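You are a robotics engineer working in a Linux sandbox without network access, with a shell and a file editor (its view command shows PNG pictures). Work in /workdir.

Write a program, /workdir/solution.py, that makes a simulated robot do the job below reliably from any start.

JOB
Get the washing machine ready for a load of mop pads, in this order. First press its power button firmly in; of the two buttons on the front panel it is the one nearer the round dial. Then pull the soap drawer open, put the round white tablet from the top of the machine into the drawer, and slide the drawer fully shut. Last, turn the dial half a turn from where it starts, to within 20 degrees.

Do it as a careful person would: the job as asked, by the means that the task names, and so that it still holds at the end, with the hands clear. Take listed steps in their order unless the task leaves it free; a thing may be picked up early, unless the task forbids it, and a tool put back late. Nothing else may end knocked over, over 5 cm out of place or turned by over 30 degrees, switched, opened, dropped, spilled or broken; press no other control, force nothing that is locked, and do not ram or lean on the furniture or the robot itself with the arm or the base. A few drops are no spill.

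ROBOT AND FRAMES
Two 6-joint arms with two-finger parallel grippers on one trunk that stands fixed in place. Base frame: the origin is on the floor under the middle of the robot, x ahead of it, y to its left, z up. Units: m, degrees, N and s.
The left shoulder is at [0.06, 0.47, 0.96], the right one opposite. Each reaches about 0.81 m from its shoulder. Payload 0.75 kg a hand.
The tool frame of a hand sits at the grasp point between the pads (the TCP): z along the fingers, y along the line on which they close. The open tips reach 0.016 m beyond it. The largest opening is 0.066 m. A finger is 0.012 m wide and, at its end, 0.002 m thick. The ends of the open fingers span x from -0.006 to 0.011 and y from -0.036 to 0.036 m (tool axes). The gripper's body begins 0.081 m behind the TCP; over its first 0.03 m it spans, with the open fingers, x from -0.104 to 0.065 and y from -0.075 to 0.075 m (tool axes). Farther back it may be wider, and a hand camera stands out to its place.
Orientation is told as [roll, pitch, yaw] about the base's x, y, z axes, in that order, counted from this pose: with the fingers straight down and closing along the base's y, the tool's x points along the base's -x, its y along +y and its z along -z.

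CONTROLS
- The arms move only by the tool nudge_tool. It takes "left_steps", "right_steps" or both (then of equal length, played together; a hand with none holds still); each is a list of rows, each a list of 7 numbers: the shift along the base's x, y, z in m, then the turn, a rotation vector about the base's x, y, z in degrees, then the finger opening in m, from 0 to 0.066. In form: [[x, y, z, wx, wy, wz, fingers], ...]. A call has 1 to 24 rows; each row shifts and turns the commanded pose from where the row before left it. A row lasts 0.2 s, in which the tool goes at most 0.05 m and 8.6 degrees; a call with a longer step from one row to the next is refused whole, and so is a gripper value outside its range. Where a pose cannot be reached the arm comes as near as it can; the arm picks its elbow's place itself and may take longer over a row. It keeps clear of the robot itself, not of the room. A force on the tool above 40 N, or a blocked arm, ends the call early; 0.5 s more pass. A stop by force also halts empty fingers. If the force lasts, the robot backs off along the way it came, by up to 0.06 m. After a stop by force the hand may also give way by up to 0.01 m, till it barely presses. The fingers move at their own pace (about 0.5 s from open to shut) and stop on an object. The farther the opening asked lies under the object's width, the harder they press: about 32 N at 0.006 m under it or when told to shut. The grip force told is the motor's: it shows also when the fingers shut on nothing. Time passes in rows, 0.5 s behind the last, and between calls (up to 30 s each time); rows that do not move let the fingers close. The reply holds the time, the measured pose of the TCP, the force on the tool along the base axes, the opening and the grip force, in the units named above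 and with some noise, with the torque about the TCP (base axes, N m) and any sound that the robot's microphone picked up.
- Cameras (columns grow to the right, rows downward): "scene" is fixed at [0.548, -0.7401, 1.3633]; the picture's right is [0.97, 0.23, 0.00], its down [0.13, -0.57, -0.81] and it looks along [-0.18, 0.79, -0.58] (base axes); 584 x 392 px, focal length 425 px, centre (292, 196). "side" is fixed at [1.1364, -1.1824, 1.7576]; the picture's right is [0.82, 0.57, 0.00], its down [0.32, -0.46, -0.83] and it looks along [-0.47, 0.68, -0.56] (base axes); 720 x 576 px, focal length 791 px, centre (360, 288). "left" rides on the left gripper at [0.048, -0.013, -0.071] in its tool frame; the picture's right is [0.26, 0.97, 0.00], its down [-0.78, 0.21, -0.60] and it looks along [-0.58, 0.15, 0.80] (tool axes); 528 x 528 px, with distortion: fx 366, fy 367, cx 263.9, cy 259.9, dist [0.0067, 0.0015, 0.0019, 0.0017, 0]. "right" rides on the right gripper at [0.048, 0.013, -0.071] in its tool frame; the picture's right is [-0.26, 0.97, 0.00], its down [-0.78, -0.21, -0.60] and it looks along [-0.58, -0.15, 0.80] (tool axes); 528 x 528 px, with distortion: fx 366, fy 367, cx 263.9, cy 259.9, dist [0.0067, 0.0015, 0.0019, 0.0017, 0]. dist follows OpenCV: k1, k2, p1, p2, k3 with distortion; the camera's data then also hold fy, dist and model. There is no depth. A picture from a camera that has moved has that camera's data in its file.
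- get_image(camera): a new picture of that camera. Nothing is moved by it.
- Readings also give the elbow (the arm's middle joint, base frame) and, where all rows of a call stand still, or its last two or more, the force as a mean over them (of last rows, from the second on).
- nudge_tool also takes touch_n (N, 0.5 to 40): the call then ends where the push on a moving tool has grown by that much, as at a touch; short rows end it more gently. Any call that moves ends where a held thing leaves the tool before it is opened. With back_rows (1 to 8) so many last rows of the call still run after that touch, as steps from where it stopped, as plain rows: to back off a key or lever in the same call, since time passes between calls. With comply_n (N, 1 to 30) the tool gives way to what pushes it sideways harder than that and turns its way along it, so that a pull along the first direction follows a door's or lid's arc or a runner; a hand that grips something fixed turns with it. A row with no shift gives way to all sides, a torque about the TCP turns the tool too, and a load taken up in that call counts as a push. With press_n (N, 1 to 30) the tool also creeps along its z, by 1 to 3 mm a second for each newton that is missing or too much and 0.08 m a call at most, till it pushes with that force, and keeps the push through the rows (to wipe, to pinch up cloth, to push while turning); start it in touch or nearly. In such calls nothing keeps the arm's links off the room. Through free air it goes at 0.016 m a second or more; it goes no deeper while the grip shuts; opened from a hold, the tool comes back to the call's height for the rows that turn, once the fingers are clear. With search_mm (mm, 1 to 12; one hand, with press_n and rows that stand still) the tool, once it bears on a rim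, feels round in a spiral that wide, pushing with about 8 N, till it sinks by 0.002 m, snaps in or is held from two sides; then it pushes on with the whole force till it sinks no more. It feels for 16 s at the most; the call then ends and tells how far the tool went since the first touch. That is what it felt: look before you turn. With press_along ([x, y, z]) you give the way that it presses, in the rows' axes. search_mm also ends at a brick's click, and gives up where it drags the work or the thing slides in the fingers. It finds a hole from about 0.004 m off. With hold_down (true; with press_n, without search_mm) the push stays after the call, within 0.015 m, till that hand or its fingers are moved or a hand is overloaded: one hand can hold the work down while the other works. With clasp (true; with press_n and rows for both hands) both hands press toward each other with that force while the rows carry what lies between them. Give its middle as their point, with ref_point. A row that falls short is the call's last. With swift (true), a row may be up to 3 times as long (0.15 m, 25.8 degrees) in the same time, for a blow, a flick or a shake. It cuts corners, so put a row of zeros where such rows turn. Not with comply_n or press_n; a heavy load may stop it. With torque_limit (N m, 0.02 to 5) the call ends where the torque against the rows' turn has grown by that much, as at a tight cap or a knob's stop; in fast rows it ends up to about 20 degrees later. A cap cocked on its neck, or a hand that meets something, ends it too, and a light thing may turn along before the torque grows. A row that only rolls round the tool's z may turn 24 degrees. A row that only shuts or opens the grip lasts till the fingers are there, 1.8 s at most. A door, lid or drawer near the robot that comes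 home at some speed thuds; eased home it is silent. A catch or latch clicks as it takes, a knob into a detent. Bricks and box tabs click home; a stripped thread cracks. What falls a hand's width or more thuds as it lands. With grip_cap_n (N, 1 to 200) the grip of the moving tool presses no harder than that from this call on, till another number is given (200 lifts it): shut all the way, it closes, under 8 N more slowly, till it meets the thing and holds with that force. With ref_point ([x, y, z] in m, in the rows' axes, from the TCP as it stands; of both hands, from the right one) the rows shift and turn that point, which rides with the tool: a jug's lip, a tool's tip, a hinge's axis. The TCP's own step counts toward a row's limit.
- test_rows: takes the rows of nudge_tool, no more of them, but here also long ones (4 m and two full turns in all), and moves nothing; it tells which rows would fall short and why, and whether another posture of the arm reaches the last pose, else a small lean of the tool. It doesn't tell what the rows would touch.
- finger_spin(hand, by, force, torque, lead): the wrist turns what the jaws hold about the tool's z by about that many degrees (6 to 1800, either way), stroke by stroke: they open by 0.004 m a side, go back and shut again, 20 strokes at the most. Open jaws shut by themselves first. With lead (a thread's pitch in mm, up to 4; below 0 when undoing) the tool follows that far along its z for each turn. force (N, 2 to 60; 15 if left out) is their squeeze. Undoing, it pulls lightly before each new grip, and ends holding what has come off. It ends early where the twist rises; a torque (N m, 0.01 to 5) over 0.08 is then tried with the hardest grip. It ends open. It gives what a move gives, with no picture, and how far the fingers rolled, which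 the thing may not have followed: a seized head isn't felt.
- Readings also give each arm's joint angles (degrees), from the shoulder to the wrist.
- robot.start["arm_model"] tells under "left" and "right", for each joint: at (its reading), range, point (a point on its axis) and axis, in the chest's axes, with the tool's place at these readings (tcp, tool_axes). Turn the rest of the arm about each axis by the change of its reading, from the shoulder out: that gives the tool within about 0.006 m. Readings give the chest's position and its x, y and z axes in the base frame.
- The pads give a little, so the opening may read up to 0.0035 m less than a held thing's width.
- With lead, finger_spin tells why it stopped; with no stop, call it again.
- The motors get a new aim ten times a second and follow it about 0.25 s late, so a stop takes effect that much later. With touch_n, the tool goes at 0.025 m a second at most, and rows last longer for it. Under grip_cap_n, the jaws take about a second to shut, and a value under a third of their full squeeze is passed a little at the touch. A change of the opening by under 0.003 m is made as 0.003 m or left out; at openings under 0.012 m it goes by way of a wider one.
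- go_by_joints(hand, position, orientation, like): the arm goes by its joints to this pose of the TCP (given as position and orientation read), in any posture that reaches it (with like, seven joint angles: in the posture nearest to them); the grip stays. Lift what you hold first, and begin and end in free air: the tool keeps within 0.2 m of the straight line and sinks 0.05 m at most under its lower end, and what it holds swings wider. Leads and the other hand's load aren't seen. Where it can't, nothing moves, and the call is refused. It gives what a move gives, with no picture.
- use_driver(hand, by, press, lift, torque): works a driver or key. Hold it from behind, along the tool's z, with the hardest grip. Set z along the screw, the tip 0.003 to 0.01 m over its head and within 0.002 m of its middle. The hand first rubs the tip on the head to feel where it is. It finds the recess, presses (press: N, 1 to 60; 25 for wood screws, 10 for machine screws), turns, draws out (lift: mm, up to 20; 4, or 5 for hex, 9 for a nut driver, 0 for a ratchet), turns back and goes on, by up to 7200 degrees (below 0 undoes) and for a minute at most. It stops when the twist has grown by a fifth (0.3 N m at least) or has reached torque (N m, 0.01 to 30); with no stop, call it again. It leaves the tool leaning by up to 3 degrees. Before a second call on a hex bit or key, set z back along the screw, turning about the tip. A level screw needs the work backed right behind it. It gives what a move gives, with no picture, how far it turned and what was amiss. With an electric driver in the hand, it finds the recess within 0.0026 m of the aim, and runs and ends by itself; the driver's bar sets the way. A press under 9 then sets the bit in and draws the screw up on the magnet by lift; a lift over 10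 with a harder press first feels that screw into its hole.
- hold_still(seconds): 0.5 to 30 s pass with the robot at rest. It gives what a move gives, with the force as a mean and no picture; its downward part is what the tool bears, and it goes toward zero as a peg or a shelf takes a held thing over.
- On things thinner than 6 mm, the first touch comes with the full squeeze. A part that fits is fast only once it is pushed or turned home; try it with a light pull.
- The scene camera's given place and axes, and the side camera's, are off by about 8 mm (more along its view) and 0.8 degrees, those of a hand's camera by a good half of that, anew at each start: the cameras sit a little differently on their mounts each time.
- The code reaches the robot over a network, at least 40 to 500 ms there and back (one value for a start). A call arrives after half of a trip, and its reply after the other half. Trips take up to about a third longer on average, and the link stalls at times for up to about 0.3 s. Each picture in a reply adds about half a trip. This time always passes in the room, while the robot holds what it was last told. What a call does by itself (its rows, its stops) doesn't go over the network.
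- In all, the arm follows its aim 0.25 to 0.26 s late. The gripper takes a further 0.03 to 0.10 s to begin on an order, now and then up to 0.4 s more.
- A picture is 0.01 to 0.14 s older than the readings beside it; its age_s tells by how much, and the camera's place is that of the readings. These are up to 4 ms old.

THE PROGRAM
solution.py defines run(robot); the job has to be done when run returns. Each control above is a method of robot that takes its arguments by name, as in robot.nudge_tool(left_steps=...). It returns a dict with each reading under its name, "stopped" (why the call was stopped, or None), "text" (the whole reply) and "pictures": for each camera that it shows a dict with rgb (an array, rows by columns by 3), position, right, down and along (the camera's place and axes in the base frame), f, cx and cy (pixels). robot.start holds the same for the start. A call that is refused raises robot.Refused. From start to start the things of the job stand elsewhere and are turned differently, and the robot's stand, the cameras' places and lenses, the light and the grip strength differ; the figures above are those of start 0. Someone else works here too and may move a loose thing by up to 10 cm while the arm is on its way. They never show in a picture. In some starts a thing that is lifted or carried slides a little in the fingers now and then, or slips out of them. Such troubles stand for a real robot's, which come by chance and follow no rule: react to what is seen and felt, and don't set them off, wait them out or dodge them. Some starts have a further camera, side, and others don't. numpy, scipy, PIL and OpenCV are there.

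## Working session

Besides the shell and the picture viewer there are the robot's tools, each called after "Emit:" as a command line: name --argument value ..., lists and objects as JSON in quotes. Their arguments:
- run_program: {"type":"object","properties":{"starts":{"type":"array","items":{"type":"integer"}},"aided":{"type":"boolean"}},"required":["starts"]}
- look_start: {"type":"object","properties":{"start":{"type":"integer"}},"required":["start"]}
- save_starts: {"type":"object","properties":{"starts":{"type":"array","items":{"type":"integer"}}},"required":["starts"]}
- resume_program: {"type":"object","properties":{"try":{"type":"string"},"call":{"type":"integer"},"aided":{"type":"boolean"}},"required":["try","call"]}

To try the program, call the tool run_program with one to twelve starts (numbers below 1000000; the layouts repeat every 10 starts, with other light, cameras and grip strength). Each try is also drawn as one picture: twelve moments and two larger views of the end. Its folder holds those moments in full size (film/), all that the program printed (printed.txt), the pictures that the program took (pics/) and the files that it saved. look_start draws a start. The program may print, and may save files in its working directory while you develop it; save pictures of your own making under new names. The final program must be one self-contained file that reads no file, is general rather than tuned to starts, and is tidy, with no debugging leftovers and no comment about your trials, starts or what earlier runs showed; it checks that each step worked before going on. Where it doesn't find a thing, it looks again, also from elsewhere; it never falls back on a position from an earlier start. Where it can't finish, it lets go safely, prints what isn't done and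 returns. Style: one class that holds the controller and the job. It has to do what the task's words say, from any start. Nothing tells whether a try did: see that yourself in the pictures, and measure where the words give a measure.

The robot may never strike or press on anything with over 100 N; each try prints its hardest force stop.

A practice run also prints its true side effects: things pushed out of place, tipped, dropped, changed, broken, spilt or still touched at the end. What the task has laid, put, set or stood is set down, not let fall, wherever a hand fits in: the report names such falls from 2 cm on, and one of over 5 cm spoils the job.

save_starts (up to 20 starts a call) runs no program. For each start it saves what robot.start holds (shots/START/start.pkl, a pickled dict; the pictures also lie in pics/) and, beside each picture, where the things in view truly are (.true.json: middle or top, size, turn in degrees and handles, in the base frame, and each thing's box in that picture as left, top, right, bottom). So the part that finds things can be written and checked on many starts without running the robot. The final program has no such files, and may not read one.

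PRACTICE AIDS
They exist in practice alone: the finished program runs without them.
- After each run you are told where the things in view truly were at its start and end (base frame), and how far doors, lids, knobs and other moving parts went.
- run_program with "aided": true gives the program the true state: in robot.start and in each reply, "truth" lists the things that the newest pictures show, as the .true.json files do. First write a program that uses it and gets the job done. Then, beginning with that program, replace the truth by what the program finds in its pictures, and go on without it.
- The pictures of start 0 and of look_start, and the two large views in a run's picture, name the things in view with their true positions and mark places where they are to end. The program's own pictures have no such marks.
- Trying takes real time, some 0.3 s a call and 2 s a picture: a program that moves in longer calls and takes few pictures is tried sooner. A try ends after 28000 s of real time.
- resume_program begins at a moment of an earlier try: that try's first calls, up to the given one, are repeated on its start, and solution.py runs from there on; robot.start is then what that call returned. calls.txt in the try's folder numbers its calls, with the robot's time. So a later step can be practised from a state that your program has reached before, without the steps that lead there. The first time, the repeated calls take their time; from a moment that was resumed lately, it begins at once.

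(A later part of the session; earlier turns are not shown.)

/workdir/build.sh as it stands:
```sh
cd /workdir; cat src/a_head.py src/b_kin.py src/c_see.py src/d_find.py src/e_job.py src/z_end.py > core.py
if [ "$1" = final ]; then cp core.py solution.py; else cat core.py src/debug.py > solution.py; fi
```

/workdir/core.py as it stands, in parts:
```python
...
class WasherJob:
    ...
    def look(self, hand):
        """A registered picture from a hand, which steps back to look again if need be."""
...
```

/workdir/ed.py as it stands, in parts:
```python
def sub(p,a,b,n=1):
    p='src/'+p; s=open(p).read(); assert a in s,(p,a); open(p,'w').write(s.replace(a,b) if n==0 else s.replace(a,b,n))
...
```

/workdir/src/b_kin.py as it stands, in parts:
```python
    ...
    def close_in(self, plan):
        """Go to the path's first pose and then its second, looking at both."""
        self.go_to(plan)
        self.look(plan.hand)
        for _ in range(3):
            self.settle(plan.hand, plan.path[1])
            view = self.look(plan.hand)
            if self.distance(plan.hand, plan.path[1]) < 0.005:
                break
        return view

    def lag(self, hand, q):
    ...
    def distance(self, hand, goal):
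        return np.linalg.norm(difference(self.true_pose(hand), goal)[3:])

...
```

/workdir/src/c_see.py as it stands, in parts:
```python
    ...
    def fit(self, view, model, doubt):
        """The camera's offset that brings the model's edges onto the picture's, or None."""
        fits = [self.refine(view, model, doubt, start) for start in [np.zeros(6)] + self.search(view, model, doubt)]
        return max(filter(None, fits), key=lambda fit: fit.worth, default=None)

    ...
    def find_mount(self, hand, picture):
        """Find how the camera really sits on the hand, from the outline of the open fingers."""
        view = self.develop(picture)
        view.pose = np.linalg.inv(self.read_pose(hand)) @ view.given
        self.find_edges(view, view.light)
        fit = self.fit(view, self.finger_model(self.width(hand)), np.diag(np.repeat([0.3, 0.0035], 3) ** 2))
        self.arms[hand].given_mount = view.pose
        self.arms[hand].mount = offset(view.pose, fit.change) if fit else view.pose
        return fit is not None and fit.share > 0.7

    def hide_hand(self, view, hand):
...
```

```bash
cd /workdir && grep -n -B7 -A3 "STOPPED" runs/027_start115/log.txt | cut -c1-200; for s in 116 126; do echo == $s; grep -n "register.*err" runs/027_start$s/log.txt | sed -n '2p' | cut -c1-200; awk '/sight_tablet/{p=1} /tablet_is_in_drawer/{q=1} q&&/spot_tablet/{print; exit} p' runs/027_start$s/log.txt | grep "register\|spot_t\|grip\|set_down" | cut -c1-190; done; for d in runs/026_* runs/027_*; do echo -n "$(awk '/^press_power/{p=1} /^open_drawer/{p=0} p' $d/log.txt | grep -c click)/$(awk '/^press_power/{p=1} /^open_drawer/{p=0} p' $d/log.txt | grep -c ' press(') "; done
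```

```text
32-    creep True at [[152.4 -21.1 766.9] y-10 p20 r-0] F[ -8.3 -18.4   9. ] w0.0000   #17
33-    creep True at [[152.  -20.  766.5] y-10 p20 r-0] F[ -7.8 -18.1   9.4] w0.0000   #18
34-    creep True at [[152.7 -19.2 767. ] y-10 p20 r-0] F[ -8.1 -18.1   8.7] w0.0000   #19
35-    creep True at [[153.1 -17.8 766.4] y-10 p20 r-0] F[ -7.1 -19.5   9.4] w0.0000   #20
36-    creep True at [[153.1 -17.2 766.4] y-10 p20 r-0] F[ -8.3 -19.3   9.6] w0.0000   #21
37-    creep True at [[152.9 -15.3 766.3] y-10 p20 r-0] F[ -9.2 -22.8   9.9] w0.0000  click #22
38-    creep True at [[152.9 -15.2 766.2] y-10 p20 r-0] F[ -8.5 -22.5  10.9] w0.0000   #23
39:    STOPPED stopped in row 1 (right hand): the force on the tool passed its limit at 40 N (the readings are from after the stop); the commanded pose is now the measured one
40-    creep False at [[156.2 -16.  765.4] y-10 p20 r-0] F[ 1.8  0.9 -1.2] w0.0000 stopped in row 1 (right hand): the force on the tool passed its limit at 40 N (the readings are from after the stop);
41-  glide(right, [[152.5 -39.1 767.4] y-10 p20 r0]) -> True at [[146.5 -37.4 764.1] y-10 p20 r0] F[  9.3  18.1 -11.8] w0.0000   #25
42-  glide(right, [[144.3 -65.4 784.5] y-10 p20 r0]) -> True at [[143.1 -64.3 783.3] y-10 p20 r0] F[  7.2  15.8 -11.8] w0.0000   #26
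== 116
10:    register(view2) -> True share 0.79 len 683 ch [ 4.7 -1.7 -0.3] [-2.9 14.3  5.9] err [-0.1 -0.6 -0.4 -5.   0.  -0.8] [-1.  4.  3.]
      register(view14) -> False share 0.56 len 153 ch [-1.4  0.9 -0.5] [ 5.8 -8.7 -4.1] err [ 0.  -0.7 -0.2 -5.4 -0.3 -1.7] [-2.  3.  1.]
      spot_tablet((view14), 0.8500, (-0.3000,0), (0.3000,0.5520)) -> [-0.133  0.368  0.865] left 1.15 [-133.3  367.7  865.5]; left 0.58 [151.7 380.5 860.4]; left 0.53 [139.4 316.4 860.2]; le
      register(view15) -> True share 0.67 len 204 ch [-2.6  0.4 -0. ] [  8.  -12.7  -5.7] err [ 1.2 -0.3 -0.2 -5.   0.6  0.5] [ 1.  2. -1.]
      spot_tablet((view15), 0.8500, (-0.3000,0), (0.3000,0.5520)) -> [-0.132  0.35   0.862] left 1.34 [-132.4  350.2  861.5]; left 0.66 [118.6 352.9 859.7]; left 0.64 [119.4 323.2 859.9]; le
      register(view16) -> True share 0.92 len 274 ch [-0.9 -0.3  0.1] [ 1.3 -2.4  2.5] err [ 1.3 -0.4 -0.3 -4.2  0.9  0.7] [ 1.  1. -1.]
      spot_tablet((view16), 0.8500, (-0.3000,0), (0.3000,0.5520)) -> [-0.129  0.348  0.863] left 1.17 [-128.6  348.4  863.4]; left 0.7 [133.6 334.3 862. ]; left 0.66 [134.3 367.8 860.6]; lef
    grip(left, 0) -> 0.0384 at [[-133.6  346.5  874.7] y-83 p43 r0] F[-15.5  -8.5   2.9] w0.0384   #72
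  set_down(left) t=98
    register(view17) -> True share 0.83 len 1238 ch [ 1.5 -1.6 -0.5] [ -6.6 -11.6  -7. ] err [ 2.2 -0.1 -0.1 -6.2 -0.7  1.5] [-9.  3. -3.]
    register(view18) -> True share 0.87 len 1587 ch [ 0.3 -0.2 -0. ] [-0.8  0.3 -1.3] err [ 2.3 -0.1 -0.  -6.5 -0.9  1.6] [-9.  4. -3.]
    grip(left, 0.0490) -> 0.0494 at [[-220.8  -92.6  776.1] y-91 p82 r-1] F[ 0.9  0.6 -2.4] w0.0494   #82
        grip(left, 0.0660) -> 0.0660 at [[-227.3  -92.8  901.6] y-91 p82 r-1] F[-2.5 -0.3 -7.4] w0.0660   #86
      register(view19) -> True share 0.89 len 1942 ch [0.1 0.2 0.1] [ 0.8 -4.3  1.5] err [ 2.5 -0.1  0.  -6.5 -0.8  1.9] [-10.   1.  -1.]
    spot_tablet((view19), 0.7410, [-0.262 -0.156], [-0.192 -0.016]) -> [-0.235 -0.097  0.752] left 1.39 [-235.3  -96.5  751.8]; left 0.59 [-256.  -145.9  750.5]; left 0.36 [-255.9  -59.2  75
== 126
10:    register(view2) -> True share 0.69 len 906 ch [ 5.3 -2.6  0. ] [-5.1 -3.9 -3.2] err [ 0.7 -0.2 -0.1 -5.9 -0.6 -0.4] [-12.  -1.  -0.]
      register(view14) -> False share 0.67 len 188 ch [-1.4  0.8 -0.2] [ 4.8 -7.  -5.2] err [ 0.8 -0.3 -0.2 -5.8 -1.2 -0.7] [-11.  -1.   1.]
      spot_tablet((view14), 0.8500, (-0.3000,0), (0.3000,0.5520)) -> [-0.137  0.347  0.863] left 1.12 [-137.1  347.4  863.2]; left 0.63 [155.1 347.9 860.1]; left 0.6 [155.7 377.7 860.4]; lef
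      register(view15) -> False share 0.61 len 153 ch [-1.4  0.8 -0.2] [ 4.6 -7.4 -5.3] err [ 0.8 -0.3 -0.2 -5.8 -1.2 -0.7] [-11.  -1.   1.]
      spot_tablet((view15), 0.8500, (-0.3000,0), (0.3000,0.5520)) -> [-0.136  0.346  0.862] left 1.0 [-136.2  346.3  862.3]; left 0.64 [137.6 307.1 862.8]; left 0.42 [  9.6 321.9 860.1]; lef
    grip(left, 0) -> 0.0374 at [[-142.3  349.   875.9] y-84 p42 r0] F[-4.7 -1.1  6.2] w0.0374   #70
  set_down(left) t=104
    register(view16) -> True share 0.77 len 1332 ch [-0.   1.1  0.4] [-3.4 -1.8 -5.3] err [ 1.   0.2  0.1 -5.6 -0.9 -0.2] [-12.   0.   0.]
    register(view17) -> True share 0.90 len 1637 ch [ 0.2 -0.  -0.3] [-0.2  0.5 -1. ] err [ 1.   0.2  0.1 -5.8 -1.  -0.4] [-12.   0.   0.]
    grip(left, 0.0490) -> 0.0492 at [[-220.3  -93.   779.3] y-90 p82 r-0] F[ 2.9 -1.  -1. ] w0.0492   #81
        grip(left, 0.0660) -> 0.0659 at [[-225.1  -93.9  905.9] y-91 p82 r-1] F[18.6 -4.2 -3.1] w0.0659   #85
      register(view18) -> True share 0.90 len 1969 ch [ 0.3 -0.2  0.5] [-0.  -3.7  1.5] err [ 1.3  0.1 -0.  -6.1 -0.9  0.3] [-13.  -1.   1.]
    spot_tablet((view18), 0.7410, [-0.262 -0.156], [-0.192 -0.016]) -> [-0.239 -0.096  0.751] left 1.39 [-238.6  -96.4  751.5]; left 0.58 [-244.6 -146.   751.1]; left 0.35 [-211.7 -145.8  74
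1/1 1/1 1/1 1/1 1/1 1/1 1/1 1/1 1/1 1/1 1/1 1/1 1/1 1/1 1/1 1/1 1/1 1/1 1/1 1/1 1/1 1/1 1/1 1/1 
```

```bash
cd /workdir && rm -rf src_v4 && cp -r src src_v4 && sh build.sh final && python - <<'EOF'
import ast,re
s=open('solution.py').read(); t=ast.parse(s)
names=[n.name for n in ast.walk(t) if isinstance(n,ast.FunctionDef)]
names+=[x.id for n in t.body if isinstance(n,ast.Assign) for tg in n.targets for x in ast.walk(tg) if isinstance(x,ast.Name)]
names+=[a.asname or a.name for n in t.body if isinstance(n,(ast.Import,ast.ImportFrom)) for a in n.names]
print('unused',[n for n in names if len(re.findall(r'\b'+n+r'\b',s))<2])
for f in ast.walk(t):
    if isinstance(f,ast.FunctionDef):
        st={x.id for x in ast.walk(f) if isinstance(x,ast.Name) and isinstance(x.ctx,ast.Store)}|{a.arg for a in f.args.args}
        ld={x.id for x in ast.walk(f) if isinstance(x,ast.Name) and isinstance(x.ctx,ast.Load)}
        if st-ld-{'_'}: print(f.name,'unused locals',st-ld-{'_'})
# functions whose value is never used
used={c.func.attr for n in ast.walk(t) if not isinstance(n,ast.Expr) for c in ast.iter_child_nodes(n) if isinstance(c,ast.Call) and isinstance(c.func,ast.Attribute)}
for f in ast.walk(t):
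    if isinstance(f,ast.FunctionDef) and f.col_offset==4 and f.name not in used and any(isinstance(x,ast.Return) and x.value is not None for x in ast.walk(f)): print('value unused',f.name)
print(len(s.split('\n')),[l for l in s.split('\n') if len(l)>120])
EOF
grep -n -i "start\b.*#\|#.*\(trial\|earlier\|debug\|layout\|todo\)\|truth\|open(" solution.py; grep -n "#" solution.py | grep -v "# ----" | cut -c1-150
```

```text
unused ['__init__']
value unused withdraw
value unused close_in
value unused find_mount
value unused find_grain
value unused carry_out
1574 []
22:# The arms and grippers.
27:SWEEP = np.array([3, 3, 2, 1, 1, 0.6])  # how far each joint moves the hand, compared with the others
39:# How far an arm may be from its readings (six joints, then a shift) and how that drifts in a long move.
43:# The machine and the tablet.
58:DIRECTIONS = 16  # edges in pictures are sorted into so many directions
120:        self.machine = np.eye(4)  # its pose in the base frame
121:        self.drawer = 0.0         # how far it is out
122:        self.tablet = None        # its middle, while it is known to lie on the lid
123:        self.tray = None          # its low and high corner
124:        self.dial_goal = None     # clockwise from the top
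189:                 (-0.24, -0.07, 0.2, 0.24, 0, 0.677),                   # door
190:                 (-0.027, -0.024, 0.749, 0.027, 0, 0.803),              # dial
191:                 (-0.298, -out, 0.728, -0.079, 0.02 - out, 0.826),      # drawer's front
192:                 (-0.245, -0.026 - out, 0.743, -0.127, -out, 0.767),    # its handle
193:                 (-0.275, -out, 0.735, -0.097, 0.02, 0.815),            # its tub
194:                 (-2, DEPTH + 0.05, 0, 2, 2, 2.5)]                      # wall
347:            q[4] = np.copysign(max(abs(q[4]), 4), q[4])  # a straight wrist leaves the posture open
824:            trust = np.clip(4 * (fit.share - 0.6), 0, 1)  # a poor fit may be a wrong one
```

View /workdir/runs/027_start128/film.png

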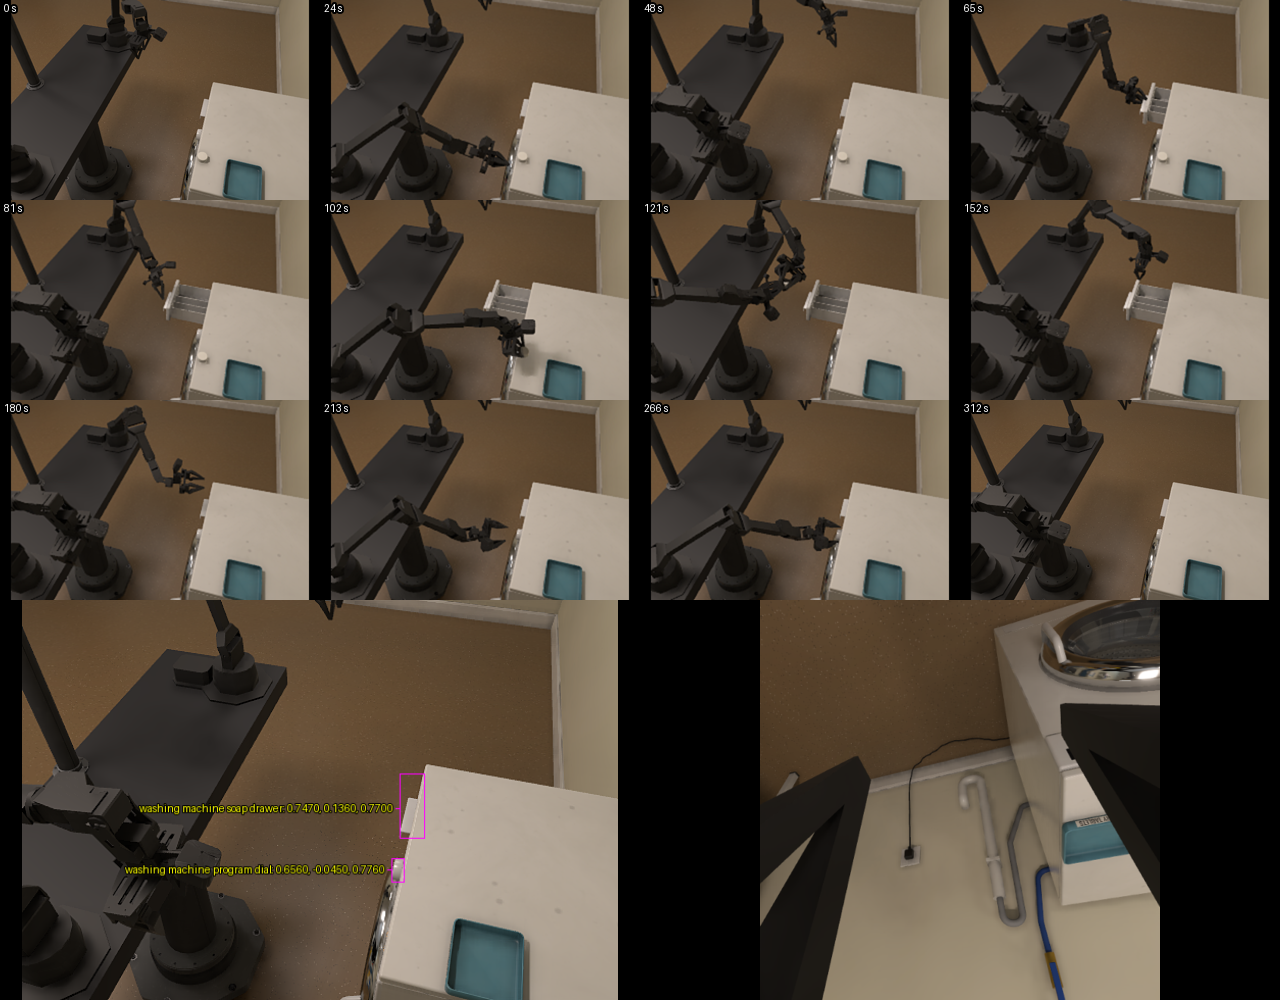

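```bash
cd /workdir && python - <<'EOF'
from ed import *
sub('b_kin.py','''            view = self.look(plan.hand)
            if self.distance(plan.hand, plan.path[1]) < 0.005:
                break
        return view
''','''            self.look(plan.hand)
            if self.distance(plan.hand, plan.path[1]) < 0.005:
                return
''')
sub('c_see.py','''        return fit is not None and fit.share > 0.7
''','')
EOF
grep -l "left the tool" runs/*/log.txt; grep -h "HEARD" runs/0[12]*/log.txt | sort | uniq -c | sort -rn | head; for d in runs/02[5-7]_*; do echo -n "${d#runs/}:$(grep -c 'pick_tablet()' $d/log.txt) "; done; sh build.sh final; OMP_NUM_THREADS=1 python dry.py 10 0 5 | tail -1; python -c "import solution"
```

```text
runs/011_start1/log.txt
runs/015_start68/log.txt
025_start60:1 025_start61:1 025_start62:10 025_start63:1 025_start64:1 025_start65:2 025_start66:4 025_start67:2 025_start69:1 025_start72:2 025_start88:1 025_start98:1 026_start100:1 026_start101:1 026_start102:1 026_start103:1 026_start104:1 026_start105:1 026_start106:15 026_start107:1 026_start108:1 026_start109:1 026_start62:1 026_start66:3 027_start110:1 027_start111:1 027_start112:1 027_start113:1 027_start114:3 027_start115:1 027_start116:2 027_start117:1 027_start118:2 027_start119:2 027_start126:1 027_start128:1 10 of 10
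```

```bash
cd /workdir && for r in 011_start1 015_start68; do echo == $r; grep -n -B7 -A6 "STOPPED.*left the tool" runs/$r/log.txt | cut -c1-175; done
```

```text
== 011_start1
118-    glide(right, [[126.7  41.8 877.7] y-30 p49 r0]) -> True at [[128.   42.  878.5] y-30 p49 r0] F[-10.2 -30.2   0.4] w0.0661   #67
119-    glide(right, [[130.   47.5 870.1] y-30 p49 r0]) -> True at [[129.9  47.9 869.1] y-30 p49 r0] F[ -9.2 -31.   -0.3] w0.0661   #68
120-    grip(right, 0) -> 0.0388 at [[129.7  48.4 869.3] y-30 p49 r-0] F[ -9.6 -31.6   1.4] w0.0388   #69
121-    glide(right, [[130.   47.5 905.1] y-30 p49 r0]) -> True at [[129.8  48.8 903. ] y-30 p49 r-0] F[-1.8 -5.1 -9.2] w0.0388   #70
122-  = right 
123-  set_down(plan(right b1 ease1.00 worth0.68 [[-228.4  -94.   808.9] y-90 p82 r0] q[ 59.  46.  67.  -9.  69. 107.])) t=98
124-    carry(plan(right b1 ease1.00 worth0.68 [[-228.4  -94.   808.9] y-90 p82 r0] q[ 59.  46.  67.  -9.  69. 107.])) t=98
125:      STOPPED stopped in row 11 (right hand): the held thing left the tool; the commanded pose is now the measured one
126-      glide(right, [[-228.4  -94.   888.9] y-90 p82 r0]) -> False at [[-17.3  41.5 902.6] y-30 p52 r0] F[ 1.1 15.4  2.4] w0.0000 stopped in row 11 (right hand): the held t
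127-  tablet_is_in_drawer(right) t=102
128-    look_at((right), (90,100)) t=102
129-      go_to(plan(right b1 ease1.00 worth0.74 [[-227.  -149.2  930. ] y-0 p90 r0] q[58. 25. 79. -0. 75. 13.])) t=102
130-        grip(right, 0.0660) -> 0.0657 at [[-17.7  41.3 902.2] y-30 p52 r1] F[ -0.8 -12.7  -1.8] w0.0657   #72
131-        go_by_joints(right, [ 46.86   32.091  72.817 -10.645  62.191  20.572]) -> True at [[-111.2  -60.4  916.2] y-31 p73 r-16] F[-1.1 21.5 -1.1] w0.0657   #73
== 015_start68
116-      register(view15) -> True share 0.84 len 319 ch [-0.  -0.1 -0. ] [ 0.1  0.  -0.2] err [ 0.2  0.1 -0.3  0.6  0.7 -0.1] [-4.  1.  0.]
117-      spot_tablet((view15), 0.8500, (-0.3000,0), (0.3000,0.5520)) -> [0.199 0.07  0.86 ] right 0.99 [199.   70.1 859.8]; right 0.46 [169.3 152.4 859.7]; right 0.41 [238.6 
118-    = True 
119-    glide(right, [[202.1  58.6 878.2] y15 p49 r0]) -> True at [[202.1  56.9 877. ] y15 p49 r-0] F[  8.3 -25.2   0.8] w0.0660   #76
120-    glide(right, [[202.1  58.6 878.2] y15 p49 r0]) -> True at [[202.2  58.2 878. ] y15 p49 r-0] F[  8.7 -27.2   1.2] w0.0660   #77
121-    glide(right, [[200.4  64.9 870.6] y15 p49 r0]) -> True at [[200.4  64.7 870.8] y15 p49 r-0] F[  9.  -27.    1.3] w0.0660   #78
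122-    grip(right, 0) -> 0.0385 at [[199.2  65.8 871.4] y15 p49 r0] F[ 1.1 -7.3  3.2] w0.0385   #79
123:    STOPPED stopped in row 5 (right hand): the held thing left the tool; the commanded pose is now the measured one
124-    glide(right, [[200.4  64.9 905.6] y15 p49 r0]) -> False at [[199.3  65.4 904.4] y16 p49 r1] F[  4.1 -14.7  -2.4] w0.0000 stopped in row 5 (right hand): the held thing 
125-    glide(right, [[200.4  64.9 905.6] y15 p49 r0]) -> True at [[201.2  62.9 897.9] y15 p50 r-0] F[-12.2  34.1  -2.1] w0.0000   #81
126-  = right 
127-  survey_lid((view16,view17,view18)) t=128
128-    register(view16) -> True share 0.81 len 970 ch [0.5 0.2 0.5] [-15.7  -7.4   9. ]
129-    register(view17) -> False share 0.45 len 48 ch [ 0.  -0.1 -0. ] [0.2 0.  0.1] err [ 0.2  0.1 -0.3  0.6  0.7 -0.1] [-4.  1.  0.]
```

Emit:
run_program --starts '[2030,2031,2032,2033,2034,2035,2036,2037,2038,2039,2046,2048]'

```text
start 2030: the program ran to its end; ended at 196 s after 136 calls; force stops 0; side effects: none; picture: runs/028_start2030/film.png
truly, at the start (base frame, m): washing machine power button middle [0.681, -0.238, 0.76], slid to -0.0 (shut 0.0, open 0.002); washing machine soap drawer middle [0.503, 0.058, 0.77], slid to 0.0 (shut 0.0, open 0.2); laundry tablet middle [0.506, 0.107, 0.86], turned 102.0 degrees; washing machine program dial middle [0.566, -0.134, 0.776], turned to -0.0 degrees (shut 0.0, open 315.0); tablet tray middle [0.668, 0.039, 0.862], turned -135.0 degrees
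truly, at the end (base frame, m): washing machine power button middle [0.681, -0.238, 0.76], slid to -0.0 (shut 0.0, open 0.002); washing machine soap drawer middle [0.503, 0.058, 0.77], slid to -0.0 (shut 0.0, open 0.2); laundry tablet middle [0.485, 0.094, 0.751], turned 151.0 degrees; washing machine program dial middle [0.566, -0.134, 0.776], turned to 179.5 degrees (shut 0.0, open 315.0)
truly, parts that move: washing machine power button slides from 0 (shut) to 2 (open) mm: -0 at the start, -0 to 2 on the way, -0 at the end; washing machine soap drawer slides from 0 (shut) to 200 (open) mm: 0 at the start, 0 to 187.5 on the way, -0 at the end; washing machine program dial turns from 0 (shut) to 315 (open) degrees: -0 at the start, -0 to 179.5 on the way, 179.5 at the end; washing machine start button slides from 0 (shut) to 2 (open) mm: -0 at the start, -0 to -0 on the way, -0 at the end; washing machine door turns from 0 (shut) to 130 (open) degrees: 0 at the start, 0 to 0 on the way, 0 at the end
Done: press the power button.
Done: open the soap drawer.
Done: put the tablet into the drawer.
Done: shut the drawer.
Done: turn the dial half a turn.

start 2031: the program ran to its end; ended at 205 s after 133 calls; force stops 0; side effects: none; picture: runs/028_start2031/film.png
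truly, at the start (base frame, m): washing machine power button middle [0.681, -0.238, 0.76], slid to -0.0 (shut 0.0, open 0.002); washing machine soap drawer middle [0.503, 0.059, 0.77], slid to 0.0 (shut 0.0, open 0.2); laundry tablet middle [0.707, -0.187, 0.86], turned 64.0 degrees; washing machine program dial middle [0.566, -0.134, 0.776], turned to -0.0 degrees (shut 0.0, open 315.0)
truly, at the end (base frame, m): washing machine soap drawer middle [0.503, 0.059, 0.77], slid to -0.0 (shut 0.0, open 0.2); laundry tablet middle [0.484, 0.098, 0.751], turned 5.0 degrees; washing machine program dial middle [0.566, -0.134, 0.776], turned to 179.3 degrees (shut 0.0, open 315.0)
truly, parts that move: washing machine power button slides from 0 (shut) to 2 (open) mm: -0 at the start, -0 to 2 on the way, -0 at the end; washing machine soap drawer slides from 0 (shut) to 200 (open) mm: 0 at the start, 0 to 186.3 on the way, -0 at the end; washing machine program dial turns from 0 (shut) to 315 (open) degrees: -0 at the start, -0 to 179.3 on the way, 179.3 at the end; washing machine start button slides from 0 (shut) to 2 (open) mm: -0 at the start, -0 to -0 on the way, -0 at the end; washing machine door turns from 0 (shut) to 130 (open) degrees: 0 at the start, 0 to 0 on the way, 0 at the end
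Done: press the power button.
Done: open the soap drawer.
Done: put the tablet into the drawer.
Done: shut the drawer.
Done: turn the dial half a turn.

start 2032: the program ran to its end; ended at 208 s after 134 calls; force stops 0; side effects: none; picture: runs/028_start2032/film.png
truly, at the start (base frame, m): washing machine power button middle [0.717, -0.202, 0.76], slid to -0.0 (shut 0.0, open 0.002); washing machine soap drawer middle [0.539, 0.094, 0.77], slid to 0.0 (shut 0.0, open 0.2); laundry tablet middle [0.668, -0.115, 0.86], turned 176.0 degrees; washing machine program dial middle [0.601, -0.099, 0.776], turned to -0.0 degrees (shut 0.0, open 315.0)
truly, at the end (base frame, m): washing machine power button middle [0.717, -0.202, 0.76], slid to -0.0 (shut 0.0, open 0.002); washing machine soap drawer middle [0.539, 0.094, 0.77], slid to -0.0 (shut 0.0, open 0.2); laundry tablet middle [0.531, 0.127, 0.751], turned -71.0 degrees; washing machine program dial middle [0.601, -0.099, 0.776], turned to 180.5 degrees (shut 0.0, open 315.0)
truly, parts that move: washing machine power button slides from 0 (shut) to 2 (open) mm: -0 at the start, -0 to 2 on the way, -0 at the end; washing machine soap drawer slides from 0 (shut) to 200 (open) mm: 0 at the start, 0 to 188.1 on the way, -0 at the end; washing machine program dial turns from 0 (shut) to 315 (open) degrees: -0 at the start, -0 to 180.6 on the way, 180.5 at the end; washing machine start button slides from 0 (shut) to 2 (open) mm: -0 at the start, -0 to -0 on the way, -0 at the end; washing machine door turns from 0 (shut) to 130 (open) degrees: 0 at the start, 0 to 0 on the way, 0 at the end
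Done: press the power button.
Done: open the soap drawer.
Done: put the tablet into the drawer.
Done: shut the drawer.
Done: turn the dial half a turn.

start 2033: the program ran to its end; ended at 227 s after 144 calls; force stops 0; side effects: none; picture: runs/028_start2033/film.png
truly, at the start (base frame, m): washing machine power button middle [0.681, -0.238, 0.76], slid to -0.0 (shut 0.0, open 0.002); washing machine soap drawer middle [0.503, 0.059, 0.77], slid to 0.0 (shut 0.0, open 0.2); laundry tablet middle [0.656, -0.152, 0.86], turned -57.0 degrees; washing machine program dial middle [0.566, -0.134, 0.776], turned to -0.0 degrees (shut 0.0, open 315.0)
truly, at the end (base frame, m): washing machine power button middle [0.681, -0.238, 0.76], slid to -0.0 (shut 0.0, open 0.002); washing machine soap drawer middle [0.503, 0.059, 0.77], slid to -0.0 (shut 0.0, open 0.2); laundry tablet middle [0.485, 0.097, 0.751], turned -104.0 degrees; washing machine program dial middle [0.566, -0.134, 0.776], turned to 179.3 degrees (shut 0.0, open 315.0)
truly, parts that move: washing machine power button slides from 0 (shut) to 2 (open) mm: -0 at the start, -0 to 2 on the way, -0 at the end; washing machine soap drawer slides from 0 (shut) to 200 (open) mm: 0 at the start, 0 to 188.1 on the way, -0 at the end; washing machine program dial turns from 0 (shut) to 315 (open) degrees: -0 at the start, -0 to 179.3 on the way, 179.3 at the end; washing machine start button slides from 0 (shut) to 2 (open) mm: -0 at the start, -0 to -0 on the way, -0 at the end; washing machine door turns from 0 (shut) to 130 (open) degrees: 0 at the start, 0 to 0 on the way, 0 at the end
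Done: press the power button.
Done: open the soap drawer.
Done: put the tablet into the drawer.
Done: shut the drawer.
Done: turn the dial half a turn.

start 2034: the program ran to its end; ended at 188 s after 135 calls; force stops 0; side effects: none; picture: runs/028_start2034/film.png
truly, at the start (base frame, m): washing machine power button middle [0.681, -0.238, 0.76], slid to -0.0 (shut 0.0, open 0.002); washing machine soap drawer middle [0.503, 0.058, 0.77], slid to 0.0 (shut 0.0, open 0.2); laundry tablet middle [0.603, -0.124, 0.86], turned 54.0 degrees; washing machine program dial middle [0.566, -0.134, 0.776], turned to -0.0 degrees (shut 0.0, open 315.0)
truly, at the end (base frame, m): washing machine power button middle [0.681, -0.238, 0.76], slid to -0.0 (shut 0.0, open 0.002); washing machine soap drawer middle [0.503, 0.058, 0.77], slid to -0.0 (shut 0.0, open 0.2); laundry tablet middle [0.489, 0.094, 0.751], turned 4.0 degrees; washing machine program dial middle [0.566, -0.134, 0.776], turned to 179.7 degrees (shut 0.0, open 315.0)
truly, parts that move: washing machine power button slides from 0 (shut) to 2 (open) mm: -0 at the start, -0 to 2 on the way, -0 at the end; washing machine soap drawer slides from 0 (shut) to 200 (open) mm: 0 at the start, 0 to 188.1 on the way, -0 at the end; washing machine program dial turns from 0 (shut) to 315 (open) degrees: -0 at the start, -0 to 179.7 on the way, 179.7 at the end; washing machine start button slides from 0 (shut) to 2 (open) mm: -0 at the start, -0 to -0 on the way, -0 at the end; washing machine door turns from 0 (shut) to 130 (open) degrees: 0 at the start, 0 to 0 on the way, 0 at the end
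Done: press the power button.
Done: open the soap drawer.
Done: put the tablet into the drawer.
Done: shut the drawer.
Done: turn the dial half a turn.

start 2035: the program ran to its end; ended at 209 s after 154 calls; force stops 1, the hardest at 40 N; side effects: none; picture: runs/028_start2035/film.png
truly, at the start (base frame, m): washing machine power button middle [0.717, -0.202, 0.76], slid to -0.0 (shut 0.0, open 0.002); washing machine soap drawer middle [0.539, 0.094, 0.77], slid to 0.0 (shut 0.0, open 0.2); laundry tablet middle [0.612, 0.115, 0.86], turned 121.0 degrees; washing machine program dial middle [0.601, -0.099, 0.776], turned to -0.0 degrees (shut 0.0, open 315.0)
truly, at the end (base frame, m): washing machine soap drawer middle [0.539, 0.094, 0.77], slid to -0.0 (shut 0.0, open 0.2); laundry tablet middle [0.521, 0.13, 0.751], turned 127.0 degrees; washing machine program dial middle [0.601, -0.099, 0.776], turned to 179.7 degrees (shut 0.0, open 315.0)
truly, parts that move: washing machine power button slides from 0 (shut) to 2 (open) mm: -0 at the start, -0 to 2 on the way, -0 at the end; washing machine soap drawer slides from 0 (shut) to 200 (open) mm: 0 at the start, 0 to 186.3 on the way, -0 at the end; washing machine program dial turns from 0 (shut) to 315 (open) degrees: -0 at the start, -0 to 179.7 on the way, 179.7 at the end; washing machine start button slides from 0 (shut) to 2 (open) mm: -0 at the start, -0 to -0 on the way, -0 at the end; washing machine door turns from 0 (shut) to 130 (open) degrees: 0 at the start, 0 to 0 on the way, 0 at the end
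Done: press the power button.
Done: open the soap drawer.
Done: put the tablet into the drawer.
Done: shut the drawer.
Done: turn the dial half a turn.

start 2036: the program ran to its end; ended at 234 s after 132 calls; force stops 0; side effects: none; picture: runs/028_start2036/film.png
truly, at the start (base frame, m): washing machine power button middle [0.681, -0.238, 0.76], slid to -0.0 (shut 0.0, open 0.002); washing machine soap drawer middle [0.503, 0.058, 0.77], slid to 0.0 (shut 0.0, open 0.2); laundry tablet middle [0.719, 0.207, 0.86], turned -167.0 degrees; washing machine program dial middle [0.566, -0.134, 0.776], turned to -0.0 degrees (shut 0.0, open 315.0)
truly, at the end (base frame, m): washing machine soap drawer middle [0.503, 0.058, 0.77], slid to -0.0 (shut 0.0, open 0.2); laundry tablet middle [0.474, 0.102, 0.751], turned -173.0 degrees; washing machine program dial middle [0.566, -0.134, 0.776], turned to 180.3 degrees (shut 0.0, open 315.0)
truly, parts that move: washing machine power button slides from 0 (shut) to 2 (open) mm: -0 at the start, -0 to 2 on the way, -0 at the end; washing machine soap drawer slides from 0 (shut) to 200 (open) mm: 0 at the start, 0 to 186.7 on the way, -0 at the end; washing machine program dial turns from 0 (shut) to 315 (open) degrees: -0 at the start, -0 to 180.3 on the way, 180.3 at the end; washing machine start button slides from 0 (shut) to 2 (open) mm: -0 at the start, -0 to -0 on the way, -0 at the end; washing machine door turns from 0 (shut) to 130 (open) degrees: 0 at the start, 0 to 0 on the way, 0 at the end
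Done: press the power button.
Done: open the soap drawer.
Done: put the tablet into the drawer.
Done: shut the drawer.
Done: turn the dial half a turn.

start 2037: the program ran to its end; ended at 205 s after 141 calls; force stops 0; side effects: none; picture: runs/028_start2037/film.png
truly, at the start (base frame, m): washing machine power button middle [0.681, -0.238, 0.76], slid to -0.0 (shut 0.0, open 0.002); washing machine soap drawer middle [0.503, 0.059, 0.77], slid to 0.0 (shut 0.0, open 0.2); laundry tablet middle [0.441, 0.105, 0.86], turned 170.0 degrees; washing machine program dial middle [0.566, -0.134, 0.776], turned to -0.0 degrees (shut 0.0, open 315.0)
truly, at the end (base frame, m): washing machine power button middle [0.681, -0.238, 0.76], slid to -0.0 (shut 0.0, open 0.002); washing machine soap drawer middle [0.503, 0.059, 0.77], slid to -0.0 (shut 0.0, open 0.2); laundry tablet middle [0.486, 0.097, 0.751], turned 78.0 degrees; washing machine program dial middle [0.566, -0.134, 0.776], turned to 179.6 degrees (shut 0.0, open 315.0)
truly, parts that move: washing machine power button slides from 0 (shut) to 2 (open) mm: -0 at the start, -0 to 2 on the way, -0 at the end; washing machine soap drawer slides from 0 (shut) to 200 (open) mm: 0 at the start, 0 to 187 on the way, -0 at the end; washing machine program dial turns from 0 (shut) to 315 (open) degrees: -0 at the start, -0 to 179.6 on the way, 179.6 at the end; washing machine start button slides from 0 (shut) to 2 (open) mm: -0 at the start, -0 to -0 on the way, -0 at the end; washing machine door turns from 0 (shut) to 130 (open) degrees: 0 at the start, 0 to 0 on the way, 0 at the end
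Done: press the power button.
Done: open the soap drawer.
Done: put the tablet into the drawer.
Done: shut the drawer.
Done: turn the dial half a turn.

start 2038: the program ran to its end; ended at 332 s after 244 calls; force stops 0; side effects: none; picture: runs/028_start2038/film.png
truly, at the start (base frame, m): washing machine power button middle [0.664, -0.2, 0.76], slid to -0.0 (shut 0.0, open 0.002); washing machine soap drawer middle [0.747, 0.136, 0.77], slid to 0.0 (shut 0.0, open 0.2); laundry tablet middle [0.692, -0.215, 0.86], turned -149.0 degrees; washing machine program dial middle [0.656, -0.045, 0.776], turned to -0.0 degrees (shut 0.0, open 315.0)
truly, at the end (base frame, m): washing machine power button middle [0.664, -0.2, 0.76], slid to -0.0 (shut 0.0, open 0.002); washing machine soap drawer middle [0.747, 0.136, 0.77], slid to -0.0 (shut 0.0, open 0.2); laundry tablet middle [0.762, 0.171, 0.751], turned -26.0 degrees; washing machine program dial middle [0.656, -0.045, 0.776], turned to 180.3 degrees (shut 0.0, open 315.0)
truly, parts that move: washing machine power button slides from 0 (shut) to 2 (open) mm: -0 at the start, -0 to 2 on the way, -0 at the end; washing machine soap drawer slides from 0 (shut) to 200 (open) mm: 0 at the start, 0 to 187.6 on the way, -0 at the end; washing machine program dial turns from 0 (shut) to 315 (open) degrees: -0 at the start, -0 to 180.8 on the way, 180.3 at the end; washing machine door turns from 0 (shut) to 130 (open) degrees: 0 at the start, 0 to 0 on the way, 0 at the end; washing machine start button slides from 0 (shut) to 2 (open) mm: -0 at the start, -0 to -0 on the way, -0 at the end
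Done: press the power button.
Done: open the soap drawer.
Done: put the tablet into the drawer.
Done: shut the drawer.
Done: turn the dial half a turn.

start 2039: the program ran to its end; ended at 191 s after 136 calls; force stops 0; side effects: none; picture: runs/028_start2039/film.png
truly, at the start (base frame, m): washing machine power button middle [0.681, -0.238, 0.76], slid to -0.0 (shut 0.0, open 0.002); washing machine soap drawer middle [0.503, 0.059, 0.77], slid to 0.0 (shut 0.0, open 0.2); laundry tablet middle [0.563, 0.13, 0.86], turned -155.0 degrees; washing machine program dial middle [0.566, -0.134, 0.776], turned to -0.0 degrees (shut 0.0, open 315.0)
truly, at the end (base frame, m): washing machine power button middle [0.681, -0.238, 0.76], slid to -0.0 (shut 0.0, open 0.002); washing machine soap drawer middle [0.503, 0.059, 0.77], slid to -0.0 (shut 0.0, open 0.2); laundry tablet middle [0.485, 0.094, 0.751], turned -112.0 degrees; washing machine program dial middle [0.566, -0.134, 0.776], turned to 179.3 degrees (shut 0.0, open 315.0)
truly, parts that move: washing machine power button slides from 0 (shut) to 2 (open) mm: -0 at the start, -0 to 2 on the way, -0 at the end; washing machine soap drawer slides from 0 (shut) to 200 (open) mm: 0 at the start, 0 to 187.4 on the way, -0 at the end; washing machine program dial turns from 0 (shut) to 315 (open) degrees: -0 at the start, -0 to 179.3 on the way, 179.3 at the end; washing machine start button slides from 0 (shut) to 2 (open) mm: -0 at the start, -0 to -0 on the way, -0 at the end; washing machine door turns from 0 (shut) to 130 (open) degrees: 0 at the start, 0 to 0 on the way, 0 at the end
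Done: press the power button.
Done: open the soap drawer.
Done: put the tablet into the drawer.
Done: shut the drawer.
Done: turn the dial half a turn.

start 2046: the program ran to its end; ended at 207 s after 137 calls; force stops 0; side effects: none; picture: runs/028_start2046/film.png
truly, at the start (base frame, m): washing machine power button middle [0.681, -0.238, 0.76], slid to -0.0 (shut 0.0, open 0.002); washing machine soap drawer middle [0.503, 0.058, 0.77], slid to 0.0 (shut 0.0, open 0.2); laundry tablet middle [0.719, 0.207, 0.86], turned -167.0 degrees; washing machine program dial middle [0.566, -0.134, 0.776], turned to -0.0 degrees (shut 0.0, open 315.0)
truly, at the end (base frame, m): washing machine power button middle [0.681, -0.238, 0.76], slid to -0.0 (shut 0.0, open 0.002); washing machine soap drawer middle [0.503, 0.058, 0.77], slid to -0.0 (shut 0.0, open 0.2); laundry tablet middle [0.48, 0.097, 0.751], turned -179.0 degrees; washing machine program dial middle [0.566, -0.134, 0.776], turned to 180.3 degrees (shut 0.0, open 315.0)
truly, parts that move: washing machine power button slides from 0 (shut) to 2 (open) mm: -0 at the start, -0 to 2 on the way, -0 at the end; washing machine soap drawer slides from 0 (shut) to 200 (open) mm: 0 at the start, 0 to 186.8 on the way, -0 at the end; washing machine program dial turns from 0 (shut) to 315 (open) degrees: -0 at the start, -0 to 180.3 on the way, 180.3 at the end; washing machine start button slides from 0 (shut) to 2 (open) mm: -0 at the start, -0 to -0 on the way, -0 at the end; washing machine door turns from 0 (shut) to 130 (open) degrees: 0 at the start, 0 to 0 on the way, 0 at the end
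Done: press the power button.
Done: open the soap drawer.
Done: put the tablet into the drawer.
Done: shut the drawer.
Done: turn the dial half a turn.

start 2048: the program ran to its end; ended at 353 s after 240 calls; force stops 0; side effects: none; picture: runs/028_start2048/film.png
truly, at the start (base frame, m): washing machine power button middle [0.664, -0.2, 0.76], slid to -0.0 (shut 0.0, open 0.002); washing machine soap drawer middle [0.747, 0.136, 0.77], slid to 0.0 (shut 0.0, open 0.2); laundry tablet middle [0.692, -0.215, 0.86], turned -149.0 degrees; washing machine program dial middle [0.656, -0.045, 0.776], turned to -0.0 degrees (shut 0.0, open 315.0)
truly, at the end (base frame, m): washing machine soap drawer middle [0.747, 0.136, 0.77], slid to -0.0 (shut 0.0, open 0.2); washing machine program dial middle [0.656, -0.045, 0.776], turned to 180.5 degrees (shut 0.0, open 315.0)
truly, parts that move: washing machine power button slides from 0 (shut) to 2 (open) mm: -0 at the start, -0 to 2 on the way, -0 at the end; washing machine soap drawer slides from 0 (shut) to 200 (open) mm: 0 at the start, 0 to 188.9 on the way, -0 at the end; washing machine program dial turns from 0 (shut) to 315 (open) degrees: -0 at the start, -0 to 181.1 on the way, 180.5 at the end; washing machine start button slides from 0 (shut) to 2 (open) mm: -0 at the start, -0 to -0 on the way, -0 at the end; washing machine door turns from 0 (shut) to 130 (open) degrees: 0 at the start, 0 to 0 on the way, 0 at the end
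Done: press the power button.
Done: open the soap drawer.
Done: put the tablet into the drawer.
Done: shut the drawer.
Done: turn the dial half a turn.
```

```bash
cd /workdir && ls runs/028_start2048/pics | grep png | tr '\n' ' '; echo; head -3 runs/028_start2035/calls.txt | cut -c1-200; grep -i -n "stop\|left the tool\|thud" runs/028_*/calls.txt | cut -c1-220 | head; for d in runs/028_*; do echo -n "${d#runs/028_start}:$(grep -c get_image $d/calls.txt) "; done; echo; awk '{print $1,$2,$3,$4,$5,$6}' runs/028_start2035/calls.txt | grep -n "get_image" | tr '\n' ';' | cut -c1-1500
python - <<'EOF'
import cv2,numpy as np,glob
fs=sorted(glob.glob('/workdir/runs/028_start2048/pics/*left.png'))[-8:]
ims=[]
for f in fs:
    im=cv2.resize(cv2.imread(f),(330,330)); cv2.putText(im,f.split('/')[-1],(5,20),0,.6,(0,255,255),2); ims.append(im)
cv2.imwrite('/tmp/m.png',np.vstack([np.hstack(ims[:4]),np.hstack(ims[4:])]))
ims=[]
for d in sorted(glob.glob('/workdir/runs/028_start*')):
    f=sorted(glob.glob(d+'/pics/*right.png'))[-1]
    im=cv2.resize(cv2.imread(f),(300,300)); cv2.putText(im,d[-4:],(5,20),0,.6,(0,255,255),2); ims.append(im)
cv2.imwrite('/tmp/m2.png',np.vstack([np.hstack(ims[k:k+4]) for k in (0,4,8)]))
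EOF
```

```text
000_left.png 000_right.png 000_scene.png 000_side.png 008_right.png 010_right.png 040_right.png 049_left.png 052_left.png 054_left.png 079_left.png 080_scene.png 081_right.png 082_left.png 083_side.png 089_right.png 093_right.png 107_left.png 110_left.png 127_left.png 129_left.png 142_left.png 147_left.png 169_left.png 175_right.png 178_right.png 179_right.png 190_right.png 194_right.png 197_right.png 198_right.png 207_right.png 211_right.png 213_right.png 214_right.png 223_right.png 228_right.png 230_right.png 231_right.png 239_right.png 245_right.png 247_right.png 248_right.png 257_right.png 261_right.png 263_right.png 264_right.png 273_right.png 
1 11.9 s go_by_joints
2 13.2 s go_by_joints
3 14.9 s go_by_joints
2030:21 2031:21 2032:21 2033:21 2034:21 2035:25 2036:21 2037:21 2038:47 2039:21 2046:21 2048:44 
6:6 18.3 s get_image  ;11:11 23.7 s get_image  ;33:33 44.5 s get_image  ;37:37 51.2 s get_image  ;39:39 53.2 s get_image  ;59:59 82.3 s get_image  ;60:60 82.8 s get_image  ;61:61 82.9 s get_image  ;62:62 83.1 s get_image  ;63:63 83.3 s get_image  ;68:68 90.2 s get_image  ;70:70 92.2 s get_image  ;76:76 103.5 s get_image  ;78:78 105.4 s get_image  ;88:88 119.3 s get_image  ;94:94 128.0 s get_image  ;116:116 156.7 s get_image  ;121:121 164.1 s get_image  ;123:123 166.1 s get_image  ;124:124 166.5 s get_image  ;132:132 176.9 s get_image  ;137:137 182.3 s get_image  ;139:139 184.3 s get_image  ;140:140 184.7 s get_image  ;149:149 200.6 s get_image  ;
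```

View /tmp/m.png

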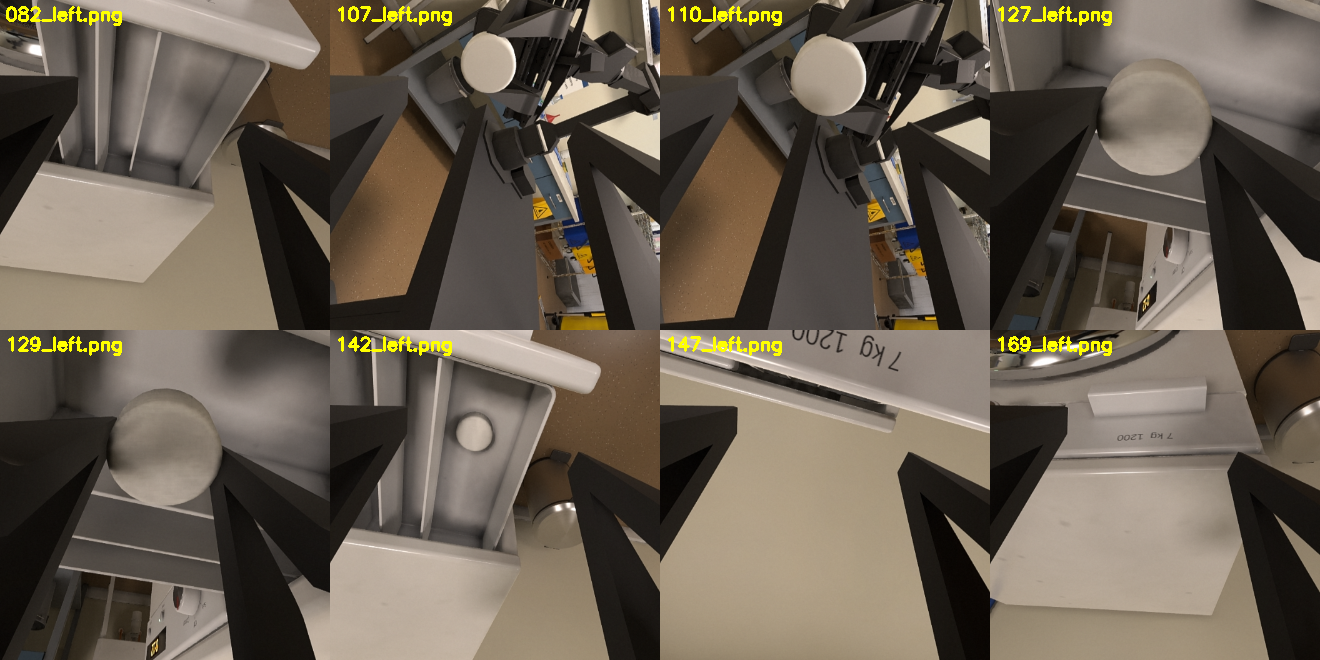

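View /tmp/m2.png

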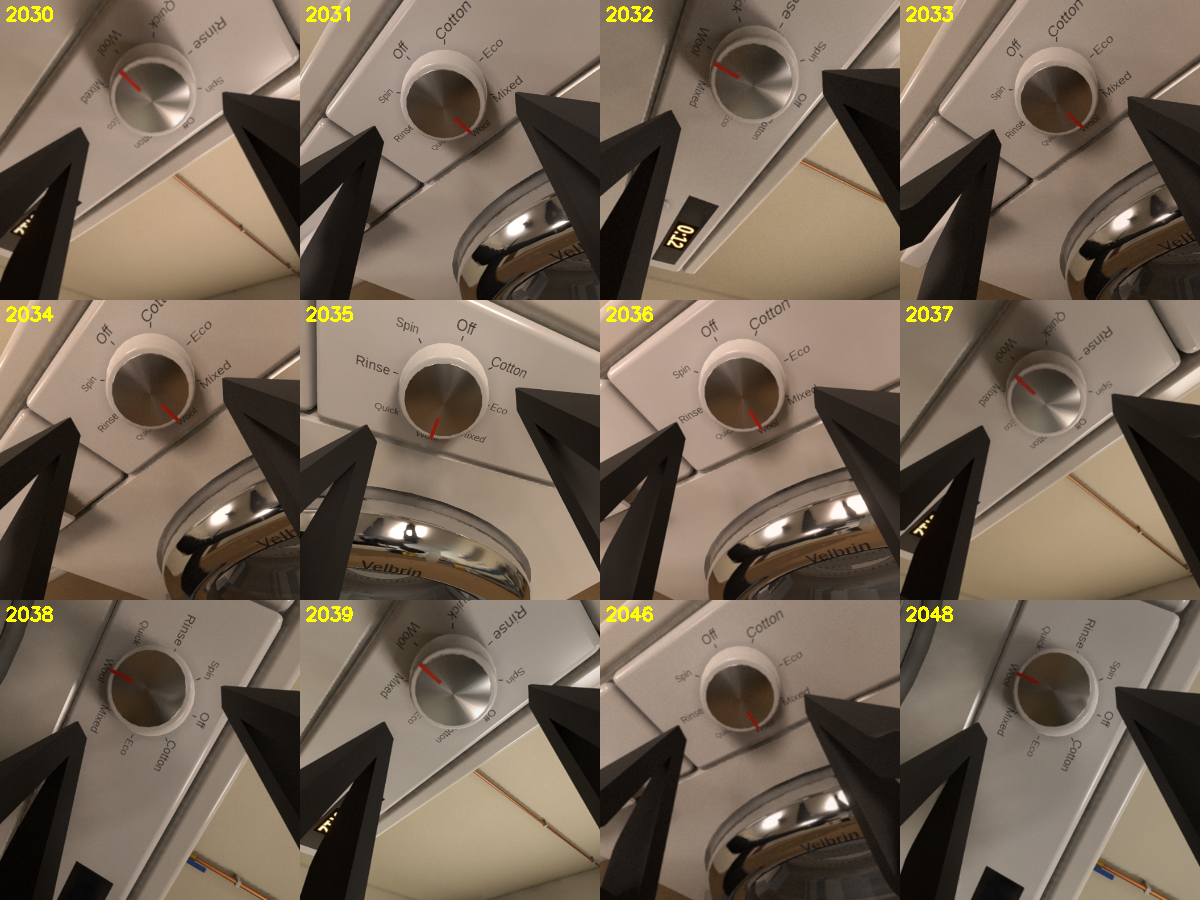

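```bash
cd /workdir && python - <<'EOF'
import cv2,numpy as np,glob
ims=[]
for d in sorted(glob.glob('/workdir/runs/028_start*')):
    f=sorted(glob.glob(d+'/pics/*right.png'))[3]
    im=cv2.resize(cv2.imread(f),(270,270)); cv2.putText(im,d[-4:],(5,20),0,.6,(0,255,255),2); ims.append(im)
cv2.imwrite('/tmp/m2.png',np.vstack([np.hstack(ims[k:k+4]) for k in (0,4,8)]))
EOF
cmp solution.py core.py && echo final build in place; grep -c "development hooks" solution.py; tail -4 solution.py; rm -rf src_final; cp -r src src_final; cp solution.py solution_final_backup.txt
```

```text
final build in place
0
            print(f"The hands are not clear: {trouble}.")

def run(robot):
    WasherJob(robot).run()
```

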